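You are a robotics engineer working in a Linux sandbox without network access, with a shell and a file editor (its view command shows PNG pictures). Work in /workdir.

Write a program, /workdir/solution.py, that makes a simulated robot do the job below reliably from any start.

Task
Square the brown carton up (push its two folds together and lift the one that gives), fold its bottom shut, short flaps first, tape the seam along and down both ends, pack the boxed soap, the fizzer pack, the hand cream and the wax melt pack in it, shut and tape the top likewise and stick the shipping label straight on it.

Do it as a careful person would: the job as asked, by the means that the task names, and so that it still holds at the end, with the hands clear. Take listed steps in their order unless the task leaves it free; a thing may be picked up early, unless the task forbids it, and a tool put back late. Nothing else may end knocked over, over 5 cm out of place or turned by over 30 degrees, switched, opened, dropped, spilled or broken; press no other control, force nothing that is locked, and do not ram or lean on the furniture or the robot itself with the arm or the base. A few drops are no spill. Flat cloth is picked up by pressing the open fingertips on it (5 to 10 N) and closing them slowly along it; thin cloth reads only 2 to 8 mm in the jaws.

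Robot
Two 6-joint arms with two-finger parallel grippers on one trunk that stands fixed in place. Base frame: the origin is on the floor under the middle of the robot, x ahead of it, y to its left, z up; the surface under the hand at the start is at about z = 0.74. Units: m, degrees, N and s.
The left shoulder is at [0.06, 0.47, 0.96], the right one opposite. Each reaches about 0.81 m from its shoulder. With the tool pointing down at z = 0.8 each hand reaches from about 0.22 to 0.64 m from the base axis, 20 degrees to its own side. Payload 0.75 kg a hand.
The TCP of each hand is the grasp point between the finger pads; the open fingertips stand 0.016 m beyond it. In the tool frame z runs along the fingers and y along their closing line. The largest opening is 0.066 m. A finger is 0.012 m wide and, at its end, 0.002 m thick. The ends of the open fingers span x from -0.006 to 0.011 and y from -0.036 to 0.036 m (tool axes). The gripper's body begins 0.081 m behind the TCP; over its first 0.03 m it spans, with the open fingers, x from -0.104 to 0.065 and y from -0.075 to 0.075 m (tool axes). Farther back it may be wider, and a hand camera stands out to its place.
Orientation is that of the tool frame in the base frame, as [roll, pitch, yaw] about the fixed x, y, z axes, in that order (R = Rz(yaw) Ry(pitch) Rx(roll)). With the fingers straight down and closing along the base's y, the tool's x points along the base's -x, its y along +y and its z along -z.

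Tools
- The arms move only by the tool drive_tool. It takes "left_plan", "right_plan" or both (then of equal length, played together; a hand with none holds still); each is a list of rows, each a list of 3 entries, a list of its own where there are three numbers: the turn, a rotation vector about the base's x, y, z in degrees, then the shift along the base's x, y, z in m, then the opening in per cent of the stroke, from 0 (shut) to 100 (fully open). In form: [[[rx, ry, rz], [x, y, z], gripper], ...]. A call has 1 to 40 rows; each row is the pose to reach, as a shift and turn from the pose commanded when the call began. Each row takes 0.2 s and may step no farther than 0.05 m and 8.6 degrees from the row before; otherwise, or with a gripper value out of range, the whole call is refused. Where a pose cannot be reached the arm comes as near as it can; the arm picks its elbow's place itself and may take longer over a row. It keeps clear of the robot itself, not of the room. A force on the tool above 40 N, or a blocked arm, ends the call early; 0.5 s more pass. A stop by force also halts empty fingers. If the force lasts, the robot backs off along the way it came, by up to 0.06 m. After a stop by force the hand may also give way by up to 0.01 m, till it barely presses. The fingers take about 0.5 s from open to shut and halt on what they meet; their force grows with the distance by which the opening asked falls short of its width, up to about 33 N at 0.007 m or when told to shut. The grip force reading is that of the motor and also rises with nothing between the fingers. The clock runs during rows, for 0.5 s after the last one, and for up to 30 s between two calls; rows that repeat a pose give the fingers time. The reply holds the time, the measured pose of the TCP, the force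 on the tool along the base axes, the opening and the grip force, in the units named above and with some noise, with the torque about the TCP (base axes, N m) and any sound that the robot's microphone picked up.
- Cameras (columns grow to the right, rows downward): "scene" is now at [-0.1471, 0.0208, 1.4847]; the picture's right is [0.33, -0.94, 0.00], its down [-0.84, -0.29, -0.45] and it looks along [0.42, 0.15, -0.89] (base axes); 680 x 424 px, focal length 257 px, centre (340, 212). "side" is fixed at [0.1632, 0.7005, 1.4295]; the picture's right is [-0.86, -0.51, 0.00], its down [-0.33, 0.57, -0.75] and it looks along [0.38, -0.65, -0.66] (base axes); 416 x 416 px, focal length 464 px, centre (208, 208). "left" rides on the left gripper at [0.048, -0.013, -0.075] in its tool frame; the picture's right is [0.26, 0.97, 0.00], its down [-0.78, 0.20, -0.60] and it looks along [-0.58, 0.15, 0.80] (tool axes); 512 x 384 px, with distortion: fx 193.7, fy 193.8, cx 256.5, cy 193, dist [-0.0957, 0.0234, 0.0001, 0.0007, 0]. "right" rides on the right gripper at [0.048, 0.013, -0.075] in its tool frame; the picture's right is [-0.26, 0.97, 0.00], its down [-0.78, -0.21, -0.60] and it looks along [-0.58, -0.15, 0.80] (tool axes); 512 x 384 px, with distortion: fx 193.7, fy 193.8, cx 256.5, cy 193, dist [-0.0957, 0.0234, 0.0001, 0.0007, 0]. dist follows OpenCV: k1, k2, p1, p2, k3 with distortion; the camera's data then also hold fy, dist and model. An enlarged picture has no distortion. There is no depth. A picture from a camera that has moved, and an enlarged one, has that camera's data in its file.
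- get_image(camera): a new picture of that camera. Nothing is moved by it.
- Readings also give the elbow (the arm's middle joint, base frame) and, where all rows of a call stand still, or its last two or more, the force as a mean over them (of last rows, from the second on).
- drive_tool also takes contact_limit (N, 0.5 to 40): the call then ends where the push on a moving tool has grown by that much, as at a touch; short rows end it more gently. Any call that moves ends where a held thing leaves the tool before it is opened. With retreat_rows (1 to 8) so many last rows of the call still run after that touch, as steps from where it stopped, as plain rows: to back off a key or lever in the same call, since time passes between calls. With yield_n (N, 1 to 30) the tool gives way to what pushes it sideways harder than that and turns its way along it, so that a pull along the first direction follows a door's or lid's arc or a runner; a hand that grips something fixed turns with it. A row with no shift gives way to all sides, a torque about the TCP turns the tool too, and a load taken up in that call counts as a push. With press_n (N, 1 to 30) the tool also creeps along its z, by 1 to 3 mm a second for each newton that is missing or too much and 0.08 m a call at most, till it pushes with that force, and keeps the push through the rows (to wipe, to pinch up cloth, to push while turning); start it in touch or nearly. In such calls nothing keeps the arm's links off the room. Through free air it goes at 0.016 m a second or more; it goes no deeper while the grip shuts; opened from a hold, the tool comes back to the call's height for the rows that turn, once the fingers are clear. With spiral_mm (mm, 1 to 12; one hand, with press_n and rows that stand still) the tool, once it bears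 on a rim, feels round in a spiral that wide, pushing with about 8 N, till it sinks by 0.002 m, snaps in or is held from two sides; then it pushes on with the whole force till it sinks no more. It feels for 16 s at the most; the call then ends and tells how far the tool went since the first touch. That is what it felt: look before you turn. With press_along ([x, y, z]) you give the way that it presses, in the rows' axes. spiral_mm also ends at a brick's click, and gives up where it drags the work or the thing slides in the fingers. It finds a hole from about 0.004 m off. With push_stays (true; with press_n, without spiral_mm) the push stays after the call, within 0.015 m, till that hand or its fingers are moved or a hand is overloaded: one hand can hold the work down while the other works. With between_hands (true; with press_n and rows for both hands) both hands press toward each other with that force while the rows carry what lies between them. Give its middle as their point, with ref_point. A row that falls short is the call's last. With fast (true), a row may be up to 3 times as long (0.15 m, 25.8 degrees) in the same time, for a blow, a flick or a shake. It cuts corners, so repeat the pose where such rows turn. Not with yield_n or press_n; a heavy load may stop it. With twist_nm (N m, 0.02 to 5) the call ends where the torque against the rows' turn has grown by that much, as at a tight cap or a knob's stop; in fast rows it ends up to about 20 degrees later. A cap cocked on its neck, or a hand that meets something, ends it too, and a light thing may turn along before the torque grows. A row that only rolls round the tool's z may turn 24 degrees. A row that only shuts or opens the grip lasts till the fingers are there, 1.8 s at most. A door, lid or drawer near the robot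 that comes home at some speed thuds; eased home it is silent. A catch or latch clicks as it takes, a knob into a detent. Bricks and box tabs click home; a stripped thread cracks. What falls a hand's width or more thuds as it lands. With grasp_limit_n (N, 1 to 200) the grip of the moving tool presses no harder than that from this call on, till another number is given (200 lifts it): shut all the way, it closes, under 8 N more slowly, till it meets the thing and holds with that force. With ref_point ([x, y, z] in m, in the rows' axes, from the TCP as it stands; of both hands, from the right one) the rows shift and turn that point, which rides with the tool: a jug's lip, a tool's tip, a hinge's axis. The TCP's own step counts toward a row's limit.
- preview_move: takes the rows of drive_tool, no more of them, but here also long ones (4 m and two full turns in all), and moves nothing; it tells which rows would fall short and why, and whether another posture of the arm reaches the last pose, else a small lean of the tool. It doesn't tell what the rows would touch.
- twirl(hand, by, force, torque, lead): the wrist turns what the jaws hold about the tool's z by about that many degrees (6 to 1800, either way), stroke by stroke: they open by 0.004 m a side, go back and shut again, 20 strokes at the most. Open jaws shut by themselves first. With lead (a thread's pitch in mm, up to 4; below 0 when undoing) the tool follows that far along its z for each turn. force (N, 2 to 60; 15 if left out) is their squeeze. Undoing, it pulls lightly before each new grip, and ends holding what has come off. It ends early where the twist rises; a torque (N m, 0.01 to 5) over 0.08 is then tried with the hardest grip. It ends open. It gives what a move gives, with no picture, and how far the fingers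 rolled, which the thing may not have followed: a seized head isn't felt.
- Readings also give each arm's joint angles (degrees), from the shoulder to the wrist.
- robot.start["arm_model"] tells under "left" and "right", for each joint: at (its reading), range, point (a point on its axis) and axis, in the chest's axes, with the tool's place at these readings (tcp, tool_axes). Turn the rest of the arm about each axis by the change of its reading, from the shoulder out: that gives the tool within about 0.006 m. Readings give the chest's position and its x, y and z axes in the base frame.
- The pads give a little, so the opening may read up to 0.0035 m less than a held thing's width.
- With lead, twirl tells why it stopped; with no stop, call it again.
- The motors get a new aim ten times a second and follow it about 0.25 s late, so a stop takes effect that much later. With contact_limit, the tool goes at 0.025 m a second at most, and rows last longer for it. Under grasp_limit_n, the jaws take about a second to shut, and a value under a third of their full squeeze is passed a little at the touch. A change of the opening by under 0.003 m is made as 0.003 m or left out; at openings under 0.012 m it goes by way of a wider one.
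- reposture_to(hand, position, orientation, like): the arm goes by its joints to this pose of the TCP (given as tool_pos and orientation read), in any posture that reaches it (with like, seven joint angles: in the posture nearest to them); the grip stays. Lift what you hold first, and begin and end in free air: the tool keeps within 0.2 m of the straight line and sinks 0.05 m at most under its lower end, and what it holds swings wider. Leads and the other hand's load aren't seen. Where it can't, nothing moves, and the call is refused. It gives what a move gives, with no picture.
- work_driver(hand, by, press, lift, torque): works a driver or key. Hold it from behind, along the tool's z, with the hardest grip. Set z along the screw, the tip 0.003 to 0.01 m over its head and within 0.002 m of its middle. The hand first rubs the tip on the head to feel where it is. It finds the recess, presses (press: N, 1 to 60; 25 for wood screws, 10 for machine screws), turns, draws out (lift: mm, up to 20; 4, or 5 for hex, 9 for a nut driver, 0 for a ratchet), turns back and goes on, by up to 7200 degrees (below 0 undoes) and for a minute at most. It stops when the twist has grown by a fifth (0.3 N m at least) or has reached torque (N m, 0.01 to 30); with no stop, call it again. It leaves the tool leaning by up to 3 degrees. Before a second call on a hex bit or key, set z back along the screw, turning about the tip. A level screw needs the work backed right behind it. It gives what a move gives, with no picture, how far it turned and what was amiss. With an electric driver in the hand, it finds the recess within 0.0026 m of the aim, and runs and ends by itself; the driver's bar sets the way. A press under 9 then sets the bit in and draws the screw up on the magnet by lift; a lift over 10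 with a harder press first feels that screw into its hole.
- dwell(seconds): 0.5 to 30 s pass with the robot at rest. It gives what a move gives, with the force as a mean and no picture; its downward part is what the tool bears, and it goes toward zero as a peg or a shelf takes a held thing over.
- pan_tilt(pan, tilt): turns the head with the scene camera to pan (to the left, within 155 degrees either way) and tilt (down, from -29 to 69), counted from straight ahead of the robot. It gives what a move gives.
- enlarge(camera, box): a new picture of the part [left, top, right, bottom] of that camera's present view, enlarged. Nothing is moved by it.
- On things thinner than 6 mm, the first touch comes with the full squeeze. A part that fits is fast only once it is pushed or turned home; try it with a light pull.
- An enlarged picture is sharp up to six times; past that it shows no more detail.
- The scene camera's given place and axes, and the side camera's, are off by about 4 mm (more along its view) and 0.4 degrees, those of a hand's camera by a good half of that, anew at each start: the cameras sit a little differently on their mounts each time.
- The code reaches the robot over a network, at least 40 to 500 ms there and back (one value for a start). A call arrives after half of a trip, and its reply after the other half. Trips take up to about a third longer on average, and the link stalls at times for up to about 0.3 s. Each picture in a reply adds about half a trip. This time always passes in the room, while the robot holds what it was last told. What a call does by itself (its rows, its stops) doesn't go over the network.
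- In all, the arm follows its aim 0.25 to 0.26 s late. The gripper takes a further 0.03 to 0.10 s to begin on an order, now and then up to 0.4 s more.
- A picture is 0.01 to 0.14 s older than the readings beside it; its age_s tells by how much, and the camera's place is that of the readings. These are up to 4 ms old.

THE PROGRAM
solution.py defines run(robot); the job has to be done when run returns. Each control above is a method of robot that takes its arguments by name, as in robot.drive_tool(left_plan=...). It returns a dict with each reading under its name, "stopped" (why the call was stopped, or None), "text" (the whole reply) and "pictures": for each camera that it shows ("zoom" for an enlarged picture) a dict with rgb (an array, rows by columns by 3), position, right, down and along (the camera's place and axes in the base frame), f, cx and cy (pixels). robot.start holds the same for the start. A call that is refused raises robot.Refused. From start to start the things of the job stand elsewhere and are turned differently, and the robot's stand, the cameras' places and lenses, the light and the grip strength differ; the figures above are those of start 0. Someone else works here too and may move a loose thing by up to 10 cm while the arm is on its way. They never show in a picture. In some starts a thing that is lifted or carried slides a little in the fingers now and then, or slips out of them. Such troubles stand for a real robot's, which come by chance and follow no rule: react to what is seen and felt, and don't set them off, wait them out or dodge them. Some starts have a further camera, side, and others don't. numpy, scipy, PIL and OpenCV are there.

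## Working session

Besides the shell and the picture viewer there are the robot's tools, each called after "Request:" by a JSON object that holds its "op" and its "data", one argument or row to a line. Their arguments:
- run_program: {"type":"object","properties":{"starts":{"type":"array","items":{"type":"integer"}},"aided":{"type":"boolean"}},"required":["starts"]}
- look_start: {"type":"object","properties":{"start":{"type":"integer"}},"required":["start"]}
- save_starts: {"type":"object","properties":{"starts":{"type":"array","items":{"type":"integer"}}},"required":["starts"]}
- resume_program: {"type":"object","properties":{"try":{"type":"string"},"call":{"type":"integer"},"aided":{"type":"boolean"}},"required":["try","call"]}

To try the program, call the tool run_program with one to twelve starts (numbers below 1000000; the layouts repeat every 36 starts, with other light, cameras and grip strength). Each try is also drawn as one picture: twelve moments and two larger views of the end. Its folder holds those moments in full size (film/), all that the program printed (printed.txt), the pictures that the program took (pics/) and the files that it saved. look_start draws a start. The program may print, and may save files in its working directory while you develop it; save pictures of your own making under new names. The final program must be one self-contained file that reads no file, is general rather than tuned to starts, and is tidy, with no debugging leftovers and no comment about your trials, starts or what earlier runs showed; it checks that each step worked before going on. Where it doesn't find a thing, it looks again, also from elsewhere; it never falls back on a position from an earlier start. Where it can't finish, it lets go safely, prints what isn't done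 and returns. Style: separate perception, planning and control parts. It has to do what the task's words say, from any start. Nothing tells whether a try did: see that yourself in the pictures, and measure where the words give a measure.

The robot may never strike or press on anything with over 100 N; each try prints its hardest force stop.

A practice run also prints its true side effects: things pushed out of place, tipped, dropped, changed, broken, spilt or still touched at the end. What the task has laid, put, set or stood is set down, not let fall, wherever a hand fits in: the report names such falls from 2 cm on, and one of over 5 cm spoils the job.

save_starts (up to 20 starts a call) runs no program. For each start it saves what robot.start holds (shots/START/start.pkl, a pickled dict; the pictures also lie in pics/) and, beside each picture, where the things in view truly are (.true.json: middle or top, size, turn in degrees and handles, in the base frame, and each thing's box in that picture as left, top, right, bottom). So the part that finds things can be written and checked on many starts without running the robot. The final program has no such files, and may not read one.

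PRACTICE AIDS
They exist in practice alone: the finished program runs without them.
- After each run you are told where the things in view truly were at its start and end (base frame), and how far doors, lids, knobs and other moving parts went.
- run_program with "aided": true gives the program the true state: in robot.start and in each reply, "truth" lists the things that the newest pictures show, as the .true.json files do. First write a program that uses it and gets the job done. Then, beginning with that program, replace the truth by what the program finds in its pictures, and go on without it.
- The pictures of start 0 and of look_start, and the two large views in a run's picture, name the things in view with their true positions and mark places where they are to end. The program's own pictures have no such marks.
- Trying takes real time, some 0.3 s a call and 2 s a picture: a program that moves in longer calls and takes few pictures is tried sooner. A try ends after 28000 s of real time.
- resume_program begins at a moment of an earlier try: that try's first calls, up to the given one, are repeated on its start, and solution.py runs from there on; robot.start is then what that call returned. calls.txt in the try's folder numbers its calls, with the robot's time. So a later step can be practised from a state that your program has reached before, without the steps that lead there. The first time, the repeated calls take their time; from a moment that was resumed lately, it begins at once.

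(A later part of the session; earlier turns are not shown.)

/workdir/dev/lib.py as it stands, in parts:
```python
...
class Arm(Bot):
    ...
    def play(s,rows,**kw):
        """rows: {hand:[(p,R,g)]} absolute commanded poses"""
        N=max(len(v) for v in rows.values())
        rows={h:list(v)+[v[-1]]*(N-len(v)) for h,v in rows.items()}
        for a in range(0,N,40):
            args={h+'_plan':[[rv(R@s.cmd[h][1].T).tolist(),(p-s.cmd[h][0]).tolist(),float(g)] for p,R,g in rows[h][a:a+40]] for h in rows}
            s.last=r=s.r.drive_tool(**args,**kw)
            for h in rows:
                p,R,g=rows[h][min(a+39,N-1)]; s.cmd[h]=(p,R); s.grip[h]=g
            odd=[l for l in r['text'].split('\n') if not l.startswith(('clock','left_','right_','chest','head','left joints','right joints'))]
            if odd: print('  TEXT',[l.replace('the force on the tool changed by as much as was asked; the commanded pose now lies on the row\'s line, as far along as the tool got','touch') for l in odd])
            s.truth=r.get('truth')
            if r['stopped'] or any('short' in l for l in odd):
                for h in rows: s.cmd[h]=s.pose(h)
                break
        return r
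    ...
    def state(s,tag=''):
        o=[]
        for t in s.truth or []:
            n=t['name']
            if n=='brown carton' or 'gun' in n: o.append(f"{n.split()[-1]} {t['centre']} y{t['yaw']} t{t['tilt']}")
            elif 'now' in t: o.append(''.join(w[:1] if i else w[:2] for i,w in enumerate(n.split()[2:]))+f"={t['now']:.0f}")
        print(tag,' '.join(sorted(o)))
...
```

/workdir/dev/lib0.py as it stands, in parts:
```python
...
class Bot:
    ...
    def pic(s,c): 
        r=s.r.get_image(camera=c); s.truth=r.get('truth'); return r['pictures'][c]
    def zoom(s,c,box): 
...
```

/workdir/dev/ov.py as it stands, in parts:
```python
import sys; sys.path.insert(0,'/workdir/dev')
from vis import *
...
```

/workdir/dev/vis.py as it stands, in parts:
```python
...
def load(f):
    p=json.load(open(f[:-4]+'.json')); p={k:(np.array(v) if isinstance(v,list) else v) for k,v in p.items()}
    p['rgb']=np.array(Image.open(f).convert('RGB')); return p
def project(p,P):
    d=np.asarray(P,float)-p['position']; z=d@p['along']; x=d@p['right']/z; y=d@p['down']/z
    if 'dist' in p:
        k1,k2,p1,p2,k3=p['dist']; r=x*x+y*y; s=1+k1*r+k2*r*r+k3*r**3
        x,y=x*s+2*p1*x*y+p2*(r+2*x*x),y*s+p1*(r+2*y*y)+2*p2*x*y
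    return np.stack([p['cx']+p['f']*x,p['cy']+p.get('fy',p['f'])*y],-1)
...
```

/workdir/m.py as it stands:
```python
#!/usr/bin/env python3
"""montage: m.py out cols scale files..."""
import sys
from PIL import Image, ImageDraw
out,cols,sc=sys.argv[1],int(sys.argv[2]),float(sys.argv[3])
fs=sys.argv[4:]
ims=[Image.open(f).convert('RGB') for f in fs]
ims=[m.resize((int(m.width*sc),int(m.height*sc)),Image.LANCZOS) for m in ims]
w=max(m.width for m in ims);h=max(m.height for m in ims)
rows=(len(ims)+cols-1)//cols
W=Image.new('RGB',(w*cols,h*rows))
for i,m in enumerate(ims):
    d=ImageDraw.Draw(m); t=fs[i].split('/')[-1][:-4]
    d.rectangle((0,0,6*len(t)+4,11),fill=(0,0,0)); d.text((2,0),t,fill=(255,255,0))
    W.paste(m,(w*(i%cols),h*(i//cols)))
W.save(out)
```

```bash
cd /workdir
mkdir -p src; cat > src/geometry.py <<'E'
import numpy as np
from scipy.spatial.transform import Rotation

# ======================================================================
# Geometry and kinematics
# ======================================================================

X, Y, Z = np.eye(3)
HANDS = ("left", "right")
SIDE = {"left": 1, "right": -1}
JOINT_LOW = np.array([-175.0, -104.0, 2.0, -175.0, -105.0, -175.0])
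JOINT_HIGH = np.array([175.0, 70.0, 178.0, 175.0, 126.0, 175.0])
UPPER_ARM = np.array([0.06, 0.0, 0.3])
FOREARM = 0.3
WRIST_TO_TCP = 0.2


class Failure(Exception):
    """A step of the job cannot be carried out."""


def unit(v):
    v = np.asarray(v, float)
    return v / np.linalg.norm(v)


def norm(v):
    return float(np.linalg.norm(v))


def sind(a):
    return np.sin(np.radians(a))


def cosd(a):
    return np.cos(np.radians(a))


def wrap(angle, period=360.0):
    return (angle + period / 2) % period - period / 2


def heading(v):
    return float(np.degrees(np.arctan2(v[1], v[0])))


def rot_z(a):
    c, s = cosd(a), sind(a)
    return np.array([[c, -s, 0], [s, c, 0], [0, 0, 1.0]])


def rot_y(a):
    c, s = cosd(a), sind(a)
    return np.array([[c, 0, s], [0, 1.0, 0], [-s, 0, c]])


def turn(axis, angle=1.0):
    """Rotation by the rotation vector axis * angle, in degrees."""
    return Rotation.from_rotvec(np.radians(np.asarray(axis, float) * angle)).as_matrix()


def rotvec(R):
    return np.degrees(Rotation.from_matrix(R).as_rotvec())


def frame_zx(z, x):
    """Tool axes with the fingers along z and the camera on the side of x."""
    z = unit(z)
    x = unit(x - z * (x @ z))
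    return np.column_stack([x, np.cross(z, x), z])


def shoulder(hand):
    return np.array([0.06, 0.47 * SIDE[hand], 0.96])


def arm_chain(hand, q):
    """Tool position and axes, and a point and the direction of each joint axis."""
    s = -SIDE[hand]
    upper = rot_z(s * q[0]) @ rot_y(q[1])
    elbow = shoulder(hand) + upper @ UPPER_ARM
    fore = upper @ rot_y(q[2])
    wrist = elbow + fore[:, 2] * FOREARM
    hand_axes = fore @ rot_z(s * q[3]) @ rot_y(q[4])
    R = hand_axes @ rot_z(s * q[5])
    points = np.array([shoulder(hand), shoulder(hand), elbow, wrist, wrist, wrist])
    axes = np.array([s * Z, upper[:, 1], upper[:, 1], s * fore[:, 2], hand_axes[:, 1], s * R[:, 2]])
    return wrist + R[:, 2] * WRIST_TO_TCP, R, points, axes


def forward(hand, q):
    return arm_chain(hand, q)[:2]


def jacobian(hand, q, point=None):
    """Shift (m) of a point on the tool and its turn (rad) for a radian of each joint."""
    p, _, points, axes = arm_chain(hand, q)
    return np.vstack([np.cross(axes, (p if point is None else point) - points).T, axes.T])


def postures(hand, p, R):
    """The joint angles that reach a pose: one set for each bend of the wrist, or none."""
    s = -SIDE[hand]
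    w = p - R[:, 2] * WRIST_TO_TCP - shoulder(hand)
    a, b, d = norm(UPPER_ARM), FOREARM, norm(w)
    if not 0.05 < d < a + b - 1e-4:
        return []
    waist = heading(w)
    lean = np.degrees(np.arctan2(np.hypot(w[0], w[1]), w[2]))
    q2 = lean - np.degrees(np.arccos((a * a + d * d - b * b) / (2 * a * d)) + np.arctan2(UPPER_ARM[0], UPPER_ARM[2]))
    q3 = lean + np.degrees(np.arccos((b * b + d * d - a * a) / (2 * b * d))) - q2
    M = (rot_z(waist) @ rot_y(q2 + q3)).T @ R
    bend = np.degrees(np.arccos(np.clip(M[2, 2], -1, 1)))
    return [np.array([s * waist, q2, q3, s * heading(k * M[:, 2]), k * bend, s * heading(k * M[2] * [-1, 1, 0])])
            for k in (1, -1)]


def joint_margin(q):
    return float(min((q - JOINT_LOW).min(), (JOINT_HIGH - q).min()))


def nearest_posture(hand, p, R, like):
    options = postures(hand, p, R)
    if not options:
        raise Failure(f"the {hand} hand cannot reach {np.round(p, 3)}")
    return min(options, key=lambda q: np.abs(q - like).sum())
E
cat > src/control.py <<'E'
from geometry import *

# ======================================================================
# Control: soft arms with friction
# ======================================================================

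DEADBAND = np.array([0.17, 0.62, 0.40, 0.06, 0.10, 0.18])  # degrees a joint trails its command
SAG = np.array([0.0, 2.5, 1.2, 0.0, 0.0, 0.0])  # degrees for each metre of the hand's lever
HAND_MASS_CENTRE = np.array([-0.01, 0.0, -0.10])


class Arms:
    """Moves the hands along true poses, allowing for zero errors, sag and friction of the joints."""

    def __init__(self, robot):
        self.robot = robot
        self.reply = robot.start
        self.zero = {h: np.zeros(6) for h in HANDS}
        self.grip = {h: 100.0 for h in HANDS}
        self.aim, self.sent, self.lean, self.trim = {}, {}, {}, {}
        for h in HANDS:
            self.adopt(h, sagging=True)

    # ---- readings

    def read_pose(self, hand):
        axes = Rotation.from_euler("xyz", self.reply[hand + "_orientation"], degrees=True).as_matrix()
        return np.array(self.reply[hand + "_tool_pos"]), axes

    def read_joints(self, hand):
        q = np.delete(self.reply[hand + "_joint angles"], 2)
        options = postures(hand, *self.read_pose(hand))
        best = min(options, key=lambda o: np.abs(o - q).sum(), default=q)
        return best if np.abs(best - q).max() < 1 else q

    def joints(self, hand):
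        return self.read_joints(hand) + self.zero[hand]

    def pose(self, hand):
        return forward(hand, self.joints(hand))

    def aimed(self, hand):
        return forward(hand, self.aim[hand])

    def width(self, hand):
        return self.reply[hand + "_grip_width"]

    def force(self, hand):
        return np.array(self.reply[hand + "_force"])

    # ---- commands

    def sag(self, hand, q):
        p, R = forward(hand, q)
        return SAG * jacobian(hand, q, p + R @ HAND_MASS_CENTRE)[2]

    def adopt(self, hand, sagging=False):
        """Take the measured pose for the commanded one."""
        q = self.read_joints(hand)
        self.aim[hand] = q + self.zero[hand]
        self.sent[hand] = forward(hand, q + self.sag(hand, q)) if sagging else self.read_pose(hand)
        self.lean[hand] = np.zeros(6)
        self.trim[hand] = np.zeros(6)

    def command_rows(self, hand, path):
        """Poses to command for a path of (joints, grip), with the state of the friction at each."""
        rows, last, lean = [], self.aim[hand], self.lean[hand]
        for q, grip in path:
            lean = np.clip(lean + (q - last) / 0.05, -1, 1)
            pose = forward(hand, q - self.zero[hand] + self.sag(hand, q) + DEADBAND * lean + self.trim[hand])
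            rows.append((pose, grip, q, lean))
            last = q
        return rows

    def play(self, paths, hold=1, **options):
        """Run paths {hand: [(joints, grip)]} together; False if the robot ended them early."""
        count = max(len(path) for path in paths.values()) + hold
        rows = {h: self.command_rows(h, path + path[-1:] * (count - len(path))) for h, path in paths.items()}
        for first in range(0, count, 40):
            plans = {}
            for h in rows:
                p0, R0 = self.sent[h]
                plans[h + "_plan"] = [[rotvec(R @ R0.T).tolist(), (p - p0).tolist(), float(grip)]
                                      for (p, R), grip, _, _ in rows[h][first:first + 40]]
            self.reply = self.robot.drive_tool(**plans, **options)
            for h in rows:
                self.sent[h], self.grip[h], self.aim[h], self.lean[h] = rows[h][min(first + 40, count) - 1]
            if self.reply["stopped"] or "out of reach" in self.reply["text"]:
                for h in rows:
                    self.adopt(h)
                return False
        return True

    def line_paths(self, routes, step, swing):
        """Joint paths along straight lines through routes {hand: [(position, axes, grip)]}; None keeps a value."""
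        now = {h: (*self.aimed(h), self.grip[h]) for h in routes}
        paths = {h: [] for h in routes}
        for i in range(max(len(route) for route in routes.values())):
            goal = {}
            for h, route in routes.items():
                given = tuple(route[min(i, len(route) - 1)]) + (None, None)
                goal[h] = [now[h][k] if given[k] is None else given[k] for k in range(3)]
            turns = {h: rotvec(goal[h][1] @ now[h][1].T) for h in routes}
            count = max(max(norm(goal[h][0] - now[h][0]) / step, norm(turns[h]) / swing) for h in routes)
            count = max(1, int(np.ceil(count - 1e-6)))
            for h in routes:
                for part in np.arange(1, count + 1) / count:
                    like = paths[h][-1][0] if paths[h] else self.aim[h]
                    p = now[h][0] + part * (goal[h][0] - now[h][0])
                    paths[h].append((nearest_posture(h, p, turn(turns[h], part) @ now[h][1], like), goal[h][2]))
            now = goal
        return paths

    def move(self, step=0.03, swing=6.0, hold=1, left=None, right=None, **options):
        routes = {h: route for h, route in zip(HANDS, (left, right)) if route is not None}
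        return self.play(self.line_paths(routes, step, swing), hold, **options)

    def joint_path(self, hand, start, end, grip):
        samples = [start + t * (end - start) for t in np.linspace(0, 1, 120)]
        poses = [forward(hand, q) for q in samples]
        path, last = [], 0
        for i in range(1, len(samples) - 1):
            (p0, R0), (p1, R1) = poses[last], poses[i + 1]
            if norm(p1 - p0) > 0.03 or np.trace(R1 @ R0.T) < 1 + 2 * cosd(6) or np.abs(samples[i + 1] - samples[last]).max() > 10:
                path.append((samples[i], grip))
                last = i
        return path + [(end, grip)]

    def travel(self, left=None, right=None, hold=1):
        """Move by the joints through routes of poses (position, axes[, grip]) or of joint angles."""
        paths = {}
        for h, route in zip(HANDS, (left, right)):
            if route is None:
                continue
            q, grip, paths[h] = self.aim[h], self.grip[h], []
            for goal in route:
                if isinstance(goal, np.ndarray):
                    end = goal
                else:
                    end = nearest_posture(h, goal[0], goal[1], np.array([0, 0, 0, 0, 900.0, 0]))
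                    grip = goal[2] if len(goal) > 2 else grip
                paths[h] += self.joint_path(h, q, end, grip)
                q = end
        return self.play(paths, hold)

    def settle(self, *hands, tolerance=0.001, tries=4):
        """In free air, trim the commands until the hands stand where they were sent."""
        for _ in range(tries):
            off = [h for h in hands if norm(self.pose(h)[0] - self.aimed(h)[0]) > tolerance]
            if not off:
                break
            for h in off:
                error = self.aim[h] - self.joints(h)
                error[np.abs(error) < 0.06] = 0
                self.trim[h] = self.trim[h] + np.clip(error, -1.5, 1.5)
                self.lean[h] = np.where(error != 0, np.sign(error), self.lean[h])
            self.play({h: [(self.aim[h], self.grip[h])] for h in off})
E
cat > dev/x.py <<'E'
import sys,os,pickle
sys.path.insert(0,'/workdir/src'); sys.path.insert(0,'/workdir/dev')
from control import *
from vis import project
np.set_printoptions(precision=4, suppress=True, linewidth=200)
TABLE=0.74
PARK=np.array([-25,-15,100,0,85,-25.])
class XA(Arms):
    truth=None
    def play(s,paths,hold=1,**kw):
        for h,p in paths.items():
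            Q=np.array([s.aim[h]]+[q for q,_ in p]); m=min(joint_margin(q) for q in Q); j=np.abs(np.diff(Q,axis=0)).max(); sg=np.abs(Q[:,4]).min()
            if m<1 or j>35 or sg<8: print(f'  WARN {h} margin {m:.0f} jump {j:.0f} sing {sg:.0f} q {Q[-1].round()}')
        ok=super().play(paths,hold,**kw); r=s.reply; s.truth=r.get('truth')
        odd=[l[:110] for l in r['text'].split('\n') if not l.startswith(('clock','left_','right_','chest','head','left joints','right joints','stops so far'))]
        if odd: print('  TEXT',odd)
        return ok
    def pic(s,c):
        r=s.robot.get_image(camera=c); s.truth=r.get('truth'); return s.arr(r['pictures'][c])
    def arr(s,p): return {k:(np.array(v) if isinstance(v,list) else v) for k,v in p.items()}
    def zoom(s,c,box):
        r=s.robot.enlarge(camera=c,box=[int(b) for b in box]); s.truth=r.get('truth'); return s.arr(r['pictures']['zoom'])
    def T(s,name): return next((t for t in s.truth or [] if t['name']==name),None)
    def state(s,tag=''):
        o=[]
        for t in s.truth or []:
            n=t['name']
            if n=='brown carton' or 'gun' in n: o.append(f"{n.split()[-1]} {t['centre']} y{t['yaw']} t{t['tilt']}")
            elif 'now' in t and abs(t['now'])>0.5 and 'back wall' not in n: o.append(''.join(w[:1] if i else w[:2] for i,w in enumerate(n.split()[2:]))+f"={t['now']:.0f}")
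        print(tag,' '.join(sorted(o)))
    def shot(s,P,w=110,cam='scene'):
        if not hasattr(s,'cam'): s.cam={}
        if cam not in s.cam or cam in HANDS: s.cam[cam]=s.pic(cam)
        p=s.cam[cam]; u,v=project(p,P); H,W=p['rgb'].shape[:2]; hh=w*H/W
        u=np.clip(u,w,W-w); v=np.clip(v,hh,H-hh)
        return s.zoom(cam,[u-w,v-hh,u+w,v+hh])
    def rep(s,h,tag=''):
        p,R=s.pose(h); a,A=s.aimed(h)
        print(tag,h[0],p.round(3),'e',np.round((p-a)*1000).astype(int),np.round(rotvec(R@A.T)).astype(int),'F',np.round(s.force(h)).astype(int),'w',s.width(h))
    def save(s,name='arms.pkl'): pickle.dump((s.zero,s.grip,s.aim,s.sent,s.lean,s.trim),open(name,'wb'))
    def restore(s,path): s.zero,s.grip,s.aim,s.sent,s.lean,s.trim=pickle.load(open(path,'rb'))
def tilt_frame(d,tilt):
    d=unit(d); return frame_zx(d*sind(tilt)-Z*cosd(tilt),-d*cosd(tilt)-Z*sind(tilt))
def thin_frame(d,tilt,xdir):
    d=unit(d); x=np.cross(d,Z); return frame_zx(d*sind(tilt)-Z*cosd(tilt),x*np.sign(x@xdir))
E
cat > solution.py <<'E'
import sys
sys.path.insert(0,'/workdir/dev')
from x import *
def run(robot):
    b=XA(robot); rng=np.random.default_rng(2)
    b.travel(left=[PARK],right=[PARK])
    for h in HANDS:
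        sg=SIDE[h]; n=0
        while n<7:
            p=np.array([rng.uniform(.28,.45),sg*rng.uniform(.0,.25),rng.uniform(.88,.95)])
            R=tilt_frame(rot_z(-sg*rng.uniform(0,100))@X,rng.uniform(0,50))
            c=postures(h,p,R)
            if not c or joint_margin(c[0])<8 or c[0][4]<18 or c[0][2]<40: continue
            n+=1; b.travel(**{h:[(p,R)]}); E=[norm(b.pose(h)[0]-p)]
            for k in range(4): b.settle(h,tolerance=0.0005,tries=1); E.append(norm(b.pose(h)[0]-p))
            for d in (-0.03*Z,0.04*Y,0.005*Z,-0.003*X):
                p=p+d; b.move(step=0.01,**{h:[(p,)]}); E.append(norm(b.pose(h)[0]-p))
            print(h[0],(np.array(E)*1000).round(1),b.trim[h].round(1))
        b.travel(**{h:[PARK]})
E
```

```text
(no output)
```

Request:
{"op": "run_program", "data": {
  "starts": [2],
  "aided": true
}}

```text
start 2: the program ran to its end; ended at 176 s after 124 calls; force stops 0; side effects: none; picture: runs/017_start2/film.png
truly, at the start (base frame, m): brown carton middle [0.343, 0.183, 0.742], turned -87.0 degrees; boxed soap middle [0.705, 0.406, 0.763], turned 171.0 degrees; brown carton inside top [0.298, 0.18, 0.818], turned -87.0 degrees; fizzer pack middle [0.603, 0.423, 0.767], turned 171.0 degrees; hand cream middle [0.69, 0.325, 0.764], turned 171.0 degrees; wax melt pack middle [0.587, 0.344, 0.761], turned 171.0 degrees; shipping label middle [0.366, -0.224, 0.815], turned -88.0 degrees; pink rosette middle [0.488, 0.524, 0.786], turned -90.0 degrees; brown carton back bottom flap middle [0.262, 0.028, 0.751], turned to 0.0 degrees (shut 90.0, open 0.0); brown carton back wall middle [0.351, 0.033, 0.751], turned to 178.0 degrees (shut 90.0, open 0.0); hat box price card middle [0.562, 0.52, 0.783],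 turned -90.0 degrees; brown carton back top flap middle [0.44, 0.038, 0.751], turned to 0.0 degrees (shut 90.0, open 0.0); brown carton front bottom flap middle [0.254, 0.178, 0.742], turned to 0.0 degrees (shut 90.0, open 0.0); brown carton left bottom flap middle [0.256, 0.213, 0.748], turned to 0.0 degrees (shut 90.0, open 0.0); greeting card pick middle [0.628, 0.522, 0.805], turned -90.0 degrees; brown carton left wall middle [0.341, 0.218, 0.748], turned to 2.0 degrees (shut 90.0, open 0.0)
truly, at the end (base frame, m): brown carton middle [0.343, 0.183, 0.742], turned -87.0 degrees; boxed soap middle [0.705, 0.406, 0.763], turned 171.0 degrees; brown carton inside top [0.298, 0.18, 0.818], turned -87.0 degrees; fizzer pack middle [0.603, 0.423, 0.767], turned 171.0 degrees; hand cream middle [0.69, 0.325, 0.764], turned 171.0 degrees; wax melt pack middle [0.587, 0.344, 0.761], turned 171.0 degrees; shipping label middle [0.366, -0.224, 0.815], turned -88.0 degrees; pink rosette middle [0.488, 0.524, 0.786], turned -90.0 degrees; hat box price card middle [0.562, 0.52, 0.783], turned -90.0 degrees; greeting card pick middle [0.628, 0.522, 0.805], turned -90.0 degrees; green foam riser middle [0.568, 0.627, 0.777], turned -90.0 degrees; trimmings board middle [0.598, 0.585, 0.759], turned -90.0 degrees
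truly, parts that move: brown carton back bottom flap turns from 90 (shut) to 0 (open) degrees: 0 at the start, 0 to 0 on the way, 0 at the end; brown carton back wall turns from 90 (shut) to 0 (open) degrees: 178 at the start, 178 to 178 on the way, 178 at the end; brown carton back top flap turns from 90 (shut) to 0 (open) degrees: 0 at the start, 0 to 0 on the way, 0 at the end; brown carton front bottom flap turns from 90 (shut) to 0 (open) degrees: 0 at the start, 0 to 0 on the way, 0 at the end; brown carton left bottom flap turns from 90 (shut) to 0 (open) degrees: 0 at the start, 0 to 0 on the way, 0 at the end; brown carton left wall turns from 90 (shut) to 0 (open) degrees: 2 at the start, 2 to 2 on the way, 2 at the end; brown carton front top flap turns from 90 (shut) to 0 (open) degrees: 0 at the start, 0 to 0 on the way, 0 at the end; brown carton left top flap turns from 90 (shut) to 0 (open) degrees: 0 at the start, 0 to 0 on the way, 0 at the end
l [1.8 1.1 1.2 1.5 1.5 1.7 1.8 3.5 2.3] [-0.1 -0.1  0.2 -0.5 -0.2  0.1]
l [4.3 1.2 1.3 1.5 1.4 3.1 3.2 2.5 1.3] [ 0.3 -0.2 -0.1 -0.7 -0.2  0.4]
l [2.1 1.1 1.4 0.8 0.4 1.5 1.8 3.  1.7] [ 0.2 -0.  -0.1 -0.1 -0.3  0.2]
l [3.2 0.3 0.3 0.3 0.3 1.6 1.5 2.7 2.4] [-0.  -0.4  0.3 -0.1 -0.   0.5]
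l [2.7 0.8 1.1 1.3 0.6 1.7 1.5 0.7 2.2] [-0.1 -0.  -0.2  0.1  0.   0.2]
l [2.  1.  2.  1.4 0.8 2.5 2.4 0.9 1.6] [ 0.1 -0.1 -0.2 -0.1  0.  -0.1]
l [2.5 2.5 1.5 0.9 1.3 1.3 3.4 2.6 2.8] [ 0.3 -0.1 -0.4 -0.1 -0.1  0.6]
r [3.4 0.9 1.  1.2 0.9 1.9 0.9 0.6 2.3] [-0.1  0.1 -0.7  0.2  0.3  0.1]
r [2.1 1.2 0.3 0.3 0.3 1.4 2.2 1.7 3.2] [-0.3  0.  -0.3  0.4  0.3 -0.2]
r [1.7 1.1 0.9 0.9 2.2 0.6 1.3 2.2 1.9] [-0.  -0.3  0.1  0.1 -0.2 -0. ]
r [2.8 1.8 0.9 1.8 0.9 1.9 2.3 0.8 0.9] [ 0.  -0.1 -0.4  0.3  0.1 -0.1]
r [0.9 1.7 0.7 1.6 1.1 1.2 0.5 2.5 3. ] [ 0.  -0.1 -0.   0.1 -0.2  0.2]
r [1.2 2.6 2.6 2.2 0.6 0.8 0.9 1.  2.7] [ 0.   0.1 -0.5  0.   0.3 -0.1]
r [1.9 0.5 3.5 1.5 1.  1.1 2.7 1.4 2.5] [ 0.1 -0.1 -0.1  0.3 -0.  -0.3]
```

```bash
cd /workdir; cat >> dev/x.py <<'E'
ZERO={2:dict(left=np.array([-.46,-.37,.12,1.61,-2.13,.57]),right=np.array([-.74,-.42,.19,1.67,-1.35,.86]))}
def begin(robot,start):
    b=XA(robot); b.zero=ZERO[start]
    for h in HANDS: b.adopt(h,True)
    return b
TIP=np.array([0.0025,0,0.017])
def at(P,R,t=TIP): return P-R@t
E
cat > solution.py <<'E'
import sys
sys.path.insert(0,'/workdir/dev')
from x import *
def run(robot):
    b=begin(robot,2)
    robot.pan_tilt(pan=5,tilt=55)
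    c=np.array([0.343,0.183,TABLE]); ex=rot_z(-87)@X
    Rr=c+0.26*ex
    RV=tilt_frame(-ex,5)
    b.travel(right=[(at(Rr+0.025*ex+0.06*Z,RV),RV,0)],left=[PARK]); b.settle('right')
    for z in (0.005,0.002,-0.001,-0.004,-0.007):
        b.move(right=[(at(Rr+0.025*ex+z*Z,RV),RV)],step=0.01,hold=2); b.rep('right',z)
    b.move(right=[(at(Rr+0.025*ex+0.003*Z,RV),RV),(at(Rr-0.08*ex+0.003*Z,RV),RV)],step=0.01); b.rep('right','slid'); b.state()
    t=b.T('brown carton'); c=np.array(t['centre']); c[2]=TABLE; ex=rot_z(t['yaw'])@X
    L=c-0.11*ex; Rr=c+0.26*ex
    RL=thin_frame(ex,45,-X); RR=tilt_frame(-ex,35)
    top=np.array([-0.005,0,0.017])
    b.move(right=[(at(Rr+0.02*ex+0.04*Z,RV),RV)])
    b.travel(left=[(at(L-0.01*ex+0.05*Z,RL),RL,0)],right=[(at(Rr+0.01*ex+0.04*Z,RR,top),RR,0)])
    b.move(left=[(at(L-0.01*ex-0.001*Z,RL),RL)],right=[(at(Rr+0.01*ex+0.009*Z,RR,top),RR)],step=0.01); b.settle('right',tolerance=0.0005); b.rep('left','down'); b.rep('right','down')
    b.shot(Rr,30); b.shot(L,30)
    pr=at(Rr+0.009*Z,RR,top)
    for e,u in ((0.01,0),(0.02,0),(0.035,0),(0.05,0),(0.05,0.015),(0.055,0.03),(0.065,0.045)):
        ok=b.move(right=[(pr-e*ex+u*Z,)],step=0.005); b.rep('left');b.rep('right'); b.state((e,u))
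        if not ok: break
        if e==0.02: b.shot(Rr-0.02*ex,30); b.shot(L-0.02*ex,30); b.pic('left'); b.pic('right')
    b.pic('left'); b.pic('right')
    b.save()
E
```

```text
(no output)
```

Request:
{"op": "run_program", "data": {
  "starts": [2],
  "aided": true
}}

```text
start 2: the program ran to its end; ended at 38 s after 32 calls; force stops 0; side effects: order carton right is still touched; order carton back is still touched; order carton is still touched; picture: runs/018_start2/film.png
truly, at the start (base frame, m): brown carton middle [0.343, 0.183, 0.742], turned -87.0 degrees; boxed soap middle [0.705, 0.406, 0.763], turned 171.0 degrees; brown carton inside top [0.298, 0.18, 0.818], turned -87.0 degrees; fizzer pack middle [0.603, 0.423, 0.767], turned 171.0 degrees; hand cream middle [0.69, 0.325, 0.764], turned 171.0 degrees; wax melt pack middle [0.587, 0.344, 0.761], turned 171.0 degrees; shipping label middle [0.366, -0.224, 0.815], turned -88.0 degrees; pink rosette middle [0.488, 0.524, 0.786], turned -90.0 degrees; brown carton back bottom flap middle [0.262, 0.028, 0.751], turned to 0.0 degrees (shut 90.0, open 0.0); brown carton back wall middle [0.351, 0.033, 0.751], turned to 178.0 degrees (shut 90.0, open 0.0); hat box price card middle [0.562, 0.52, 0.783], turned -90.0 degrees; brown carton back top flap middle [0.44, 0.038, 0.751], turned to 0.0 degrees (shut 90.0, open 0.0); brown carton front bottom flap middle [0.254, 0.178, 0.742], turned to 0.0 degrees (shut 90.0, open 0.0); brown carton left bottom flap middle [0.256, 0.213, 0.748], turned to 0.0 degrees (shut 90.0, open 0.0); greeting card pick middle [0.628, 0.522, 0.805], turned -90.0 degrees; brown carton left wall middle [0.341, 0.218, 0.748], turned to 2.0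 degrees (shut 90.0, open 0.0)
truly, at the end (base frame, m): brown carton middle [0.358, 0.287, 0.744], turned -83.0 degrees; boxed soap middle [0.705, 0.406, 0.763], turned 171.0 degrees; brown carton inside top [0.314, 0.28, 0.82], turned -83.0 degrees; fizzer pack middle [0.603, 0.423, 0.767], turned 171.0 degrees; hand cream middle [0.69, 0.325, 0.764], turned 171.0 degrees; wax melt pack middle [0.587, 0.344, 0.761], turned 171.0 degrees; shipping label middle [0.366, -0.224, 0.815], turned -88.0 degrees; brown carton left wall middle [0.353, 0.324, 0.767], turned to 14.1 degrees (shut 90.0, open 0.0); brown carton right wall middle [0.381, 0.104, 0.759], turned to 14.1 degrees (shut 90.0, open 0.0); brown carton left bottom flap middle [0.269, 0.313, 0.767], turned to 0.0 degrees (shut 90.0, open 0.0); brown carton right bottom flap middle [0.297, 0.094, 0.759], turned to -0.0 degrees (shut 90.0, open 0.0); brown carton back wall middle [0.376, 0.142, 0.782], turned to 165.9 degrees (shut 90.0, open 0.0); brown carton left top flap middle [0.437, 0.334, 0.767], turned to 0.0 degrees (shut 90.0, open 0.0); brown carton right top flap middle [0.465, 0.115, 0.759], turned to 0.0 degrees (shut 90.0, open 0.0); brown carton front bottom flap middle [0.27, 0.275, 0.744], turned to 0.0 degrees (shut 90.0, open 0.0); brown carton back bottom flap middle [0.288, 0.13, 0.782], turned to 0.0 degrees (shut 90.0, open 0.0)
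truly, parts that move: brown carton back bottom flap turns from 90 (shut) to 0 (open) degrees: 0 at the start, 0 to 0 on the way, 0 at the end; brown carton back wall turns from 90 (shut) to 0 (open) degrees: 178 at the start, 165.9 to 178 on the way, 165.9 at the end; brown carton back top flap turns from 90 (shut) to 0 (open) degrees: 0 at the start, 0 to 0 on the way, 0 at the end; brown carton front bottom flap turns from 90 (shut) to 0 (open) degrees: 0 at the start, 0 to 0 on the way, 0 at the end; brown carton left bottom flap turns from 90 (shut) to 0 (open) degrees: 0 at the start, 0 to 0 on the way, 0 at the end; brown carton left wall turns from 90 (shut) to 0 (open) degrees: 2 at the start, 2 to 14.1 on the way, 14.1 at the end; brown carton front top flap turns from 90 (shut) to 0 (open) degrees: 0 at the start, 0 to 0 on the way, 0 at the end; brown carton left top flap turns from 90 (shut) to 0 (open) degrees: 0 at the start, 0 to 0 on the way, 0 at the end
0.005 r [ 0.358 -0.1    0.764] e [0 0 2] [0 0 0] F [-1  0  2] w 0.0
0.002 r [ 0.358 -0.1    0.762] e [0 0 2] [0 0 0] F [0 1 1] w 0.0
-0.001 r [ 0.358 -0.101  0.759] e [0 0 3] [0 0 0] F [0 2 1] w 0.0
-0.004 r [ 0.357 -0.101  0.758] e [-1  0  5] [0 0 0] F [-3 -3  8] w 0.0
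-0.007 r [ 0.357 -0.101  0.758] e [0 0 8] [0 0 0] F [-6 -7 13] w 0.0
slid r [0.354 0.004 0.763] e [ 2 -1  3] [0 0 0] F [-3 -6  2] w 0.0
 carton [0.341, 0.269, 0.742] y-88.0 t0 gun [0.594, -0.013, 0.769] y-77.0 t0 lew=2
down l [0.339 0.402 0.753] e [1 1 2] [-1  0 -1] F [-6  5 18] w 0.0
down r [ 0.35  -0.015  0.76 ] e [-1  0  0] [0 0 0] F [-2 -3  2] w 0.0
 l [0.339 0.402 0.753] e [1 1 2] [-1  0 -1] F [-6  5 18] w 0.0
 r [0.351 0.005 0.76 ] e [ 1 -1  0] [0 0 0] F [-2 -3  2] w 0.0
(0.01, 0) carton [0.348, 0.276, 0.742] y-92.0 t0 lew=2
 l [0.339 0.402 0.753] e [1 1 2] [-1  0 -1] F [-7  4 18] w 0.0
 r [0.354 0.011 0.759] e [ 4 -4 -1] [0 0 0] F [-3 -8  3] w 0.0
(0.02, 0) carton [0.348, 0.283, 0.744] y-88.0 t1 lew=2
 l [0.339 0.402 0.753] e [1 1 2] [-1  0 -1] F [-6  4 16] w 0.0
 r [0.368 0.013 0.759] e [ 19 -18  -1] [-1  0 -2] F [ -2 -18   8] w 0.0
(0.035, 0) carton [0.351, 0.284, 0.744] y-86.0 t1 lew=2 riw=2
 l [0.34  0.403 0.753] e [1 2 2] [-1  0  0] F [-6  7 18] w 0.0
 r [0.387 0.015 0.759] e [ 39 -30  -1] [-1  0 -3] F [ -3 -25  11] w 0.0
(0.05, 0) carton [0.356, 0.285, 0.744] y-84.0 t1 lew=2 riw=2
 l [0.34  0.403 0.753] e [1 2 2] [-1  0  0] F [-7  6 19] w 0.0
 r [0.38  0.015 0.759] e [ 31 -31 -16] [-2  1 -3] F [  6 -10  -5] w 0.0
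(0.05, 0.015) carton [0.355, 0.285, 0.744] y-84.0 t1 lew=2 riw=2
 l [0.34  0.403 0.753] e [1 2 2] [-1  0  0] F [-6  6 17] w 0.0
 r [0.381 0.016 0.772] e [ 33 -34 -18] [-3  0 -3] F [  3 -18  -3] w 0.0
(0.055, 0.03) carton [0.355, 0.285, 0.744] y-84.0 t1 lew=7 riw=7
 l [0.34  0.404 0.753] e [1 3 2] [-1  0  0] F [-7  7 17] w 0.0
 r [0.39  0.021 0.79 ] e [ 42 -39 -16] [-3  0 -4] F [  2 -24   1] w 0.0
(0.065, 0.045) carton [0.358, 0.286, 0.744] y-83.0 t1 lew=14 riw=14
```

```bash
cd /workdir; ls runs/018_start2/pics/*.png | tr '\n' ' '; tail -3 runs/018_start2/calls.txt; P=runs/018_start2/pics; python3 m.py /tmp/a.png 3 0.7 $(ls $P/*zoom.png | tail -2) $(ls $P/*left.png | tail -2) $(ls $P/*right.png | tail -2)
```

```text
runs/018_start2/pics/000_left.png runs/018_start2/pics/000_right.png runs/018_start2/pics/000_scene.png runs/018_start2/pics/000_side.png runs/018_start2/pics/021_scene.png runs/018_start2/pics/022_zoom.png runs/018_start2/pics/023_zoom.png runs/018_start2/pics/026_zoom.png runs/018_start2/pics/027_zoom.png runs/018_start2/pics/028_left.png runs/018_start2/pics/029_right.png runs/018_start2/pics/036_left.png runs/018_start2/pics/037_right.png 30 37.7 s drive_tool
31 37.8 s get_image
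32 37.9 s get_image
```

View /tmp/a.png

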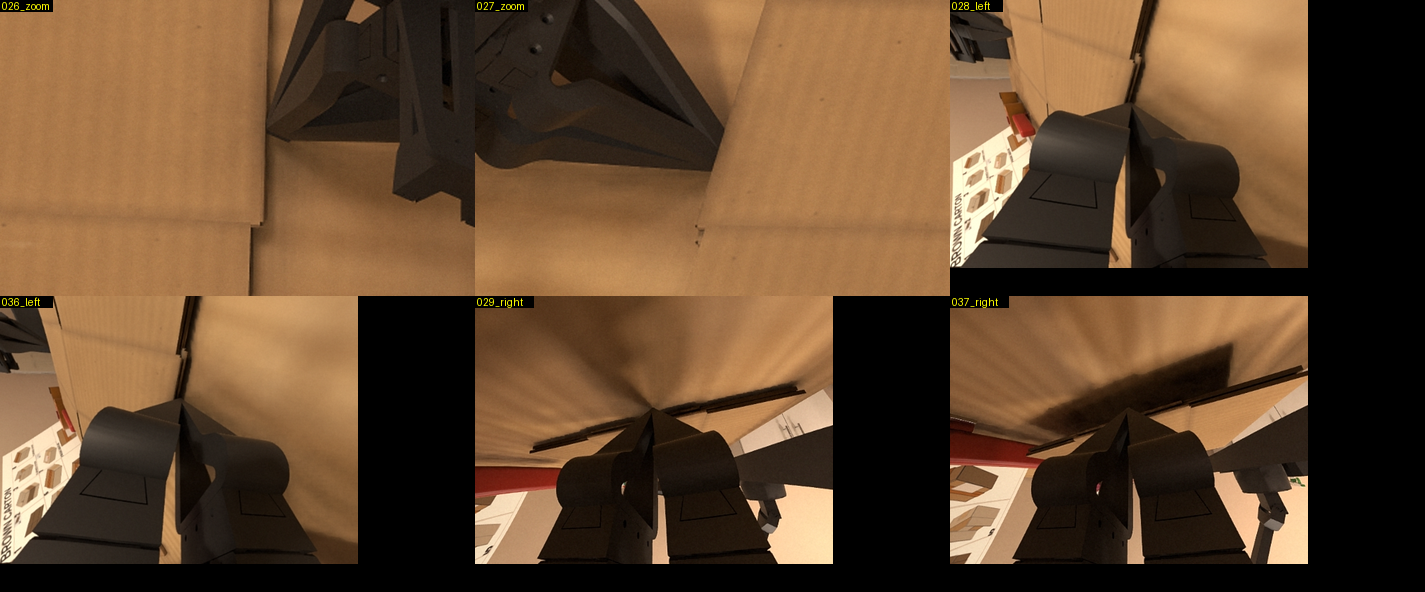

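```bash
cd /workdir
cat > solution.py <<'E'
import sys
sys.path.insert(0,'/workdir/dev')
from x import *
def run(robot):
    b=XA(robot); b.restore('/workdir/runs/018_start2/arms.pkl')
    c=np.array([0.358,0.286,TABLE]); ex=rot_z(-83)@X
    top=np.array([-0.005,0,0.017]); RR=b.aimed('right')[1]
    H=c+0.11*ex+0.0035*Z
    def P(th,r=0.148,inn=0.0): return at(H+r*(cosd(th)*ex+sind(th)*Z)-inn*ex,RR,top)
    for th,r,inn in ((22,.148,.02),(32,.145,.008),(45,.14,0),(30,.14,0),(20,.14,0),(45,.13,0),(70,.13,0),(90,.13,0),(75,.13,0),(60,.13,0),(45,.13,0),(30,.13,0)):
        ok=b.move(right=[(P(th,r,inn),)],step=0.01); b.rep('right'); b.state(th)
        if not ok: break
        if th==90: b.pic('scene'); b.pic('side')
    b.pic('scene'); b.save()
E
```

```text
(no output)
```

Request:
{"op": "resume_program", "data": {
  "try": "018_start2",
  "call": 30,
  "aided": true
}}

```text
start 2: the program crashed; ended at 49 s after 7 calls; force stops 0; side effects: order carton right is still touched; order carton back is still touched; order carton left is still touched; picture: runs/019_start2/film.png
truly, at the start (base frame, m): brown carton middle [0.343, 0.183, 0.742], turned -87.0 degrees; boxed soap middle [0.705, 0.406, 0.763], turned 171.0 degrees; brown carton inside top [0.298, 0.18, 0.818], turned -87.0 degrees; fizzer pack middle [0.603, 0.423, 0.767], turned 171.0 degrees; hand cream middle [0.69, 0.325, 0.764], turned 171.0 degrees; wax melt pack middle [0.587, 0.344, 0.761], turned 171.0 degrees; shipping label middle [0.366, -0.224, 0.815], turned -88.0 degrees; pink rosette middle [0.488, 0.524, 0.786], turned -90.0 degrees; brown carton back bottom flap middle [0.262, 0.028, 0.751], turned to 0.0 degrees (shut 90.0, open 0.0); brown carton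 back wall middle [0.351, 0.033, 0.751], turned to 178.0 degrees (shut 90.0, open 0.0); hat box price card middle [0.562, 0.52, 0.783], turned -90.0 degrees; brown carton back top flap middle [0.44, 0.038, 0.751], turned to 0.0 degrees (shut 90.0, open 0.0); brown carton front bottom flap middle [0.254, 0.178, 0.742], turned to 0.0 degrees (shut 90.0, open 0.0); brown carton left bottom flap middle [0.256, 0.213, 0.748], turned to 0.0 degrees (shut 90.0, open 0.0); greeting card pick middle [0.628, 0.522, 0.805], turned -90.0 degrees; brown carton left wall middle [0.341, 0.218, 0.748], turned to 2.0 degrees (shut 90.0, open 0.0)
truly, at the end (base frame, m): brown carton middle [0.363, 0.287, 0.744], turned -80.0 degrees; boxed soap middle [0.705, 0.406, 0.763], turned 171.0 degrees; brown carton inside top [0.319, 0.278, 0.821], turned -80.0 degrees; fizzer pack middle [0.603, 0.423, 0.767], turned 171.0 degrees; hand cream middle [0.69, 0.325, 0.764], turned 171.0 degrees; wax melt pack middle [0.587, 0.344, 0.761], turned 171.0 degrees; shipping label middle [0.366, -0.224, 0.815], turned -88.0 degrees; brown carton left wall middle [0.349, 0.368, 0.818], turned to 67.9 degrees (shut 90.0, open 0.0); brown carton right wall middle [0.387, 0.148, 0.812], turned to 67.9 degrees (shut 90.0, open 0.0); brown carton left bottom flap middle [0.265, 0.353, 0.818], turned to 0.0 degrees (shut 90.0, open 0.0); brown carton back wall middle [0.373, 0.229, 0.886], turned to 112.1 degrees (shut 90.0, open 0.0); brown carton left top flap middle [0.432, 0.383, 0.818], turned to 0.0 degrees (shut 90.0, open 0.0); brown carton right top flap middle [0.471, 0.163, 0.812], turned to 0.0 degrees (shut 90.0, open 0.0); brown carton right bottom flap middle [0.303, 0.133, 0.812], turned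 to -0.0 degrees (shut 90.0, open 0.0); brown carton front bottom flap middle [0.275, 0.272, 0.744], turned to 0.0 degrees (shut 90.0, open 0.0); brown carton back top flap middle [0.46, 0.244, 0.886], turned to 0.0 degrees (shut 90.0, open 0.0)
truly, parts that move: brown carton back bottom flap turns from 90 (shut) to 0 (open) degrees: 0 at the start, 0 to 0 on the way, 0 at the end; brown carton back wall turns from 90 (shut) to 0 (open) degrees: 178 at the start, 112.1 to 178 on the way, 112.1 at the end; brown carton back top flap turns from 90 (shut) to 0 (open) degrees: 0 at the start, 0 to 0 on the way, 0 at the end; brown carton front bottom flap turns from 90 (shut) to 0 (open) degrees: 0 at the start, 0 to 0 on the way, 0 at the end; brown carton left bottom flap turns from 90 (shut) to 0 (open) degrees: 0 at the start, 0 to 0 on the way, 0 at the end; brown carton left wall turns from 90 (shut) to 0 (open) degrees: 2 at the start, 2 to 67.9 on the way, 67.9 at the end; brown carton front top flap turns from 90 (shut) to 0 (open) degrees: 0 at the start, 0 to 0.1 on the way, 0.1 at the end; brown carton left top flap turns from 90 (shut) to 0 (open) degrees: 0 at the start, 0 to 0 on the way, 0 at the end
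 r [0.406 0.029 0.808] e [ 20 -18  -2] [-1  0 -2] F [ -3 -13   3] w 0.0
22 carton [0.361, 0.287, 0.744] y-81.0 t1 lew=21
 r [0.405 0.032 0.825] e [ 19 -17  -6] [-1  0 -2] F [ 1 -7 -1] w 0.0
32 carton [0.363, 0.288, 0.749] y-80.0 t2 lew=22
 r [0.399 0.053 0.852] e [ 16 -12  -1] [-1  0 -1] F [ -2 -10   1] w 0.0
45 carton [0.363, 0.288, 0.744] y-80.0 t1 lew=41
 r [0.397 0.033 0.823] e [10 -9 -1] [-1  0 -1] F [6 2 0] w 0.0
30 carton [0.363, 0.288, 0.744] y-80.0 t1 lew=28
 r [0.397 0.024 0.802] e [ 9 -8  0] [-1  0 -1] F [ 0 -3  2] w 0.0
20 carton [0.363, 0.288, 0.744] y-80.0 t1 lew=19
 r [0.409 0.054 0.851] e [ 26 -18   4] [-1 -1 -2] F [ -2 -12   4] w 0.0
45 carton [0.363, 0.288, 0.744] y-80.0 t1 lew=40
 r [0.402 0.109 0.894] e [ 25 -10  17] [ 1 -1 -2] F [ -3 -12   8] w 0.0
70 carton [0.363, 0.287, 0.744] y-80.0 t1 lew=68
Traceback (most recent call last):
  File "solution.py", line 11, in run
    ok=b.move(right=[(P(th,r,inn),)],step=0.01); b.rep('right'); b.state(th)
  File "/workdir/src/control.py", line 116, in move
    return self.play(self.line_paths(routes, step, swing), hold, **options)
                     ~~~~~~~~~~~~~~~^^^^^^^^^^^^^^^^^^^^^
  File "/workdir/src/control.py", line 110, in line_paths
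    paths[h].append((nearest_posture(h, p, turn(turns[h], part) @ now[h][1], like), goal[h][2]))
                     ~~~~~~~~~~~~~~~^^^^^^^^^^^^^^^^^^^^^^^^^^^^^^^^^^^^^^^^^^^^^^
  File "/workdir/src/geometry.py", line 125, in nearest_posture
    raise Failure(f"the {hand} hand cannot reach {np.round(p, 3)}")
geometry.Failure: the right hand cannot reach [0.373 0.154 0.883]
```

```bash
cd /workdir; cat > solution.py <<'E'
import sys
sys.path.insert(0,'/workdir/dev')
from x import *
def run(robot):
    b=XA(robot); b.restore('/workdir/runs/018_start2/arms.pkl')
    c=np.array([0.358,0.286,TABLE]); ex=rot_z(-83)@X
    top=np.array([-0.005,0,0.017])
    H=c+0.11*ex+0.0035*Z
    def P(th,r,inn,tilt):
        RR=tilt_frame(-ex,tilt); return at(H+r*(cosd(th)*ex+sind(th)*Z)-inn*ex,RR,top),RR
    for th,r,inn,t in ((22,.148,.02,38),(32,.145,.015,42),(45,.14,.01,50),(70,.13,0.01,65),(90,.13,0.015,75),(70,.13,0,65),(55,.12,0,55),(40,.12,0,50),(25,.13,0,45)):
        ok=b.move(right=[P(th,r,inn,t)],step=0.01); b.rep('right'); b.state(th)
        if not ok: break
        if th==90: b.pic('scene'); b.pic('side'); b.save('at90.pkl')
    b.move(right=[(b.aimed('right')[0]+0.05*ex,)]); b.state()
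    b.pic('scene'); b.save()
E
```

```text
(no output)
```

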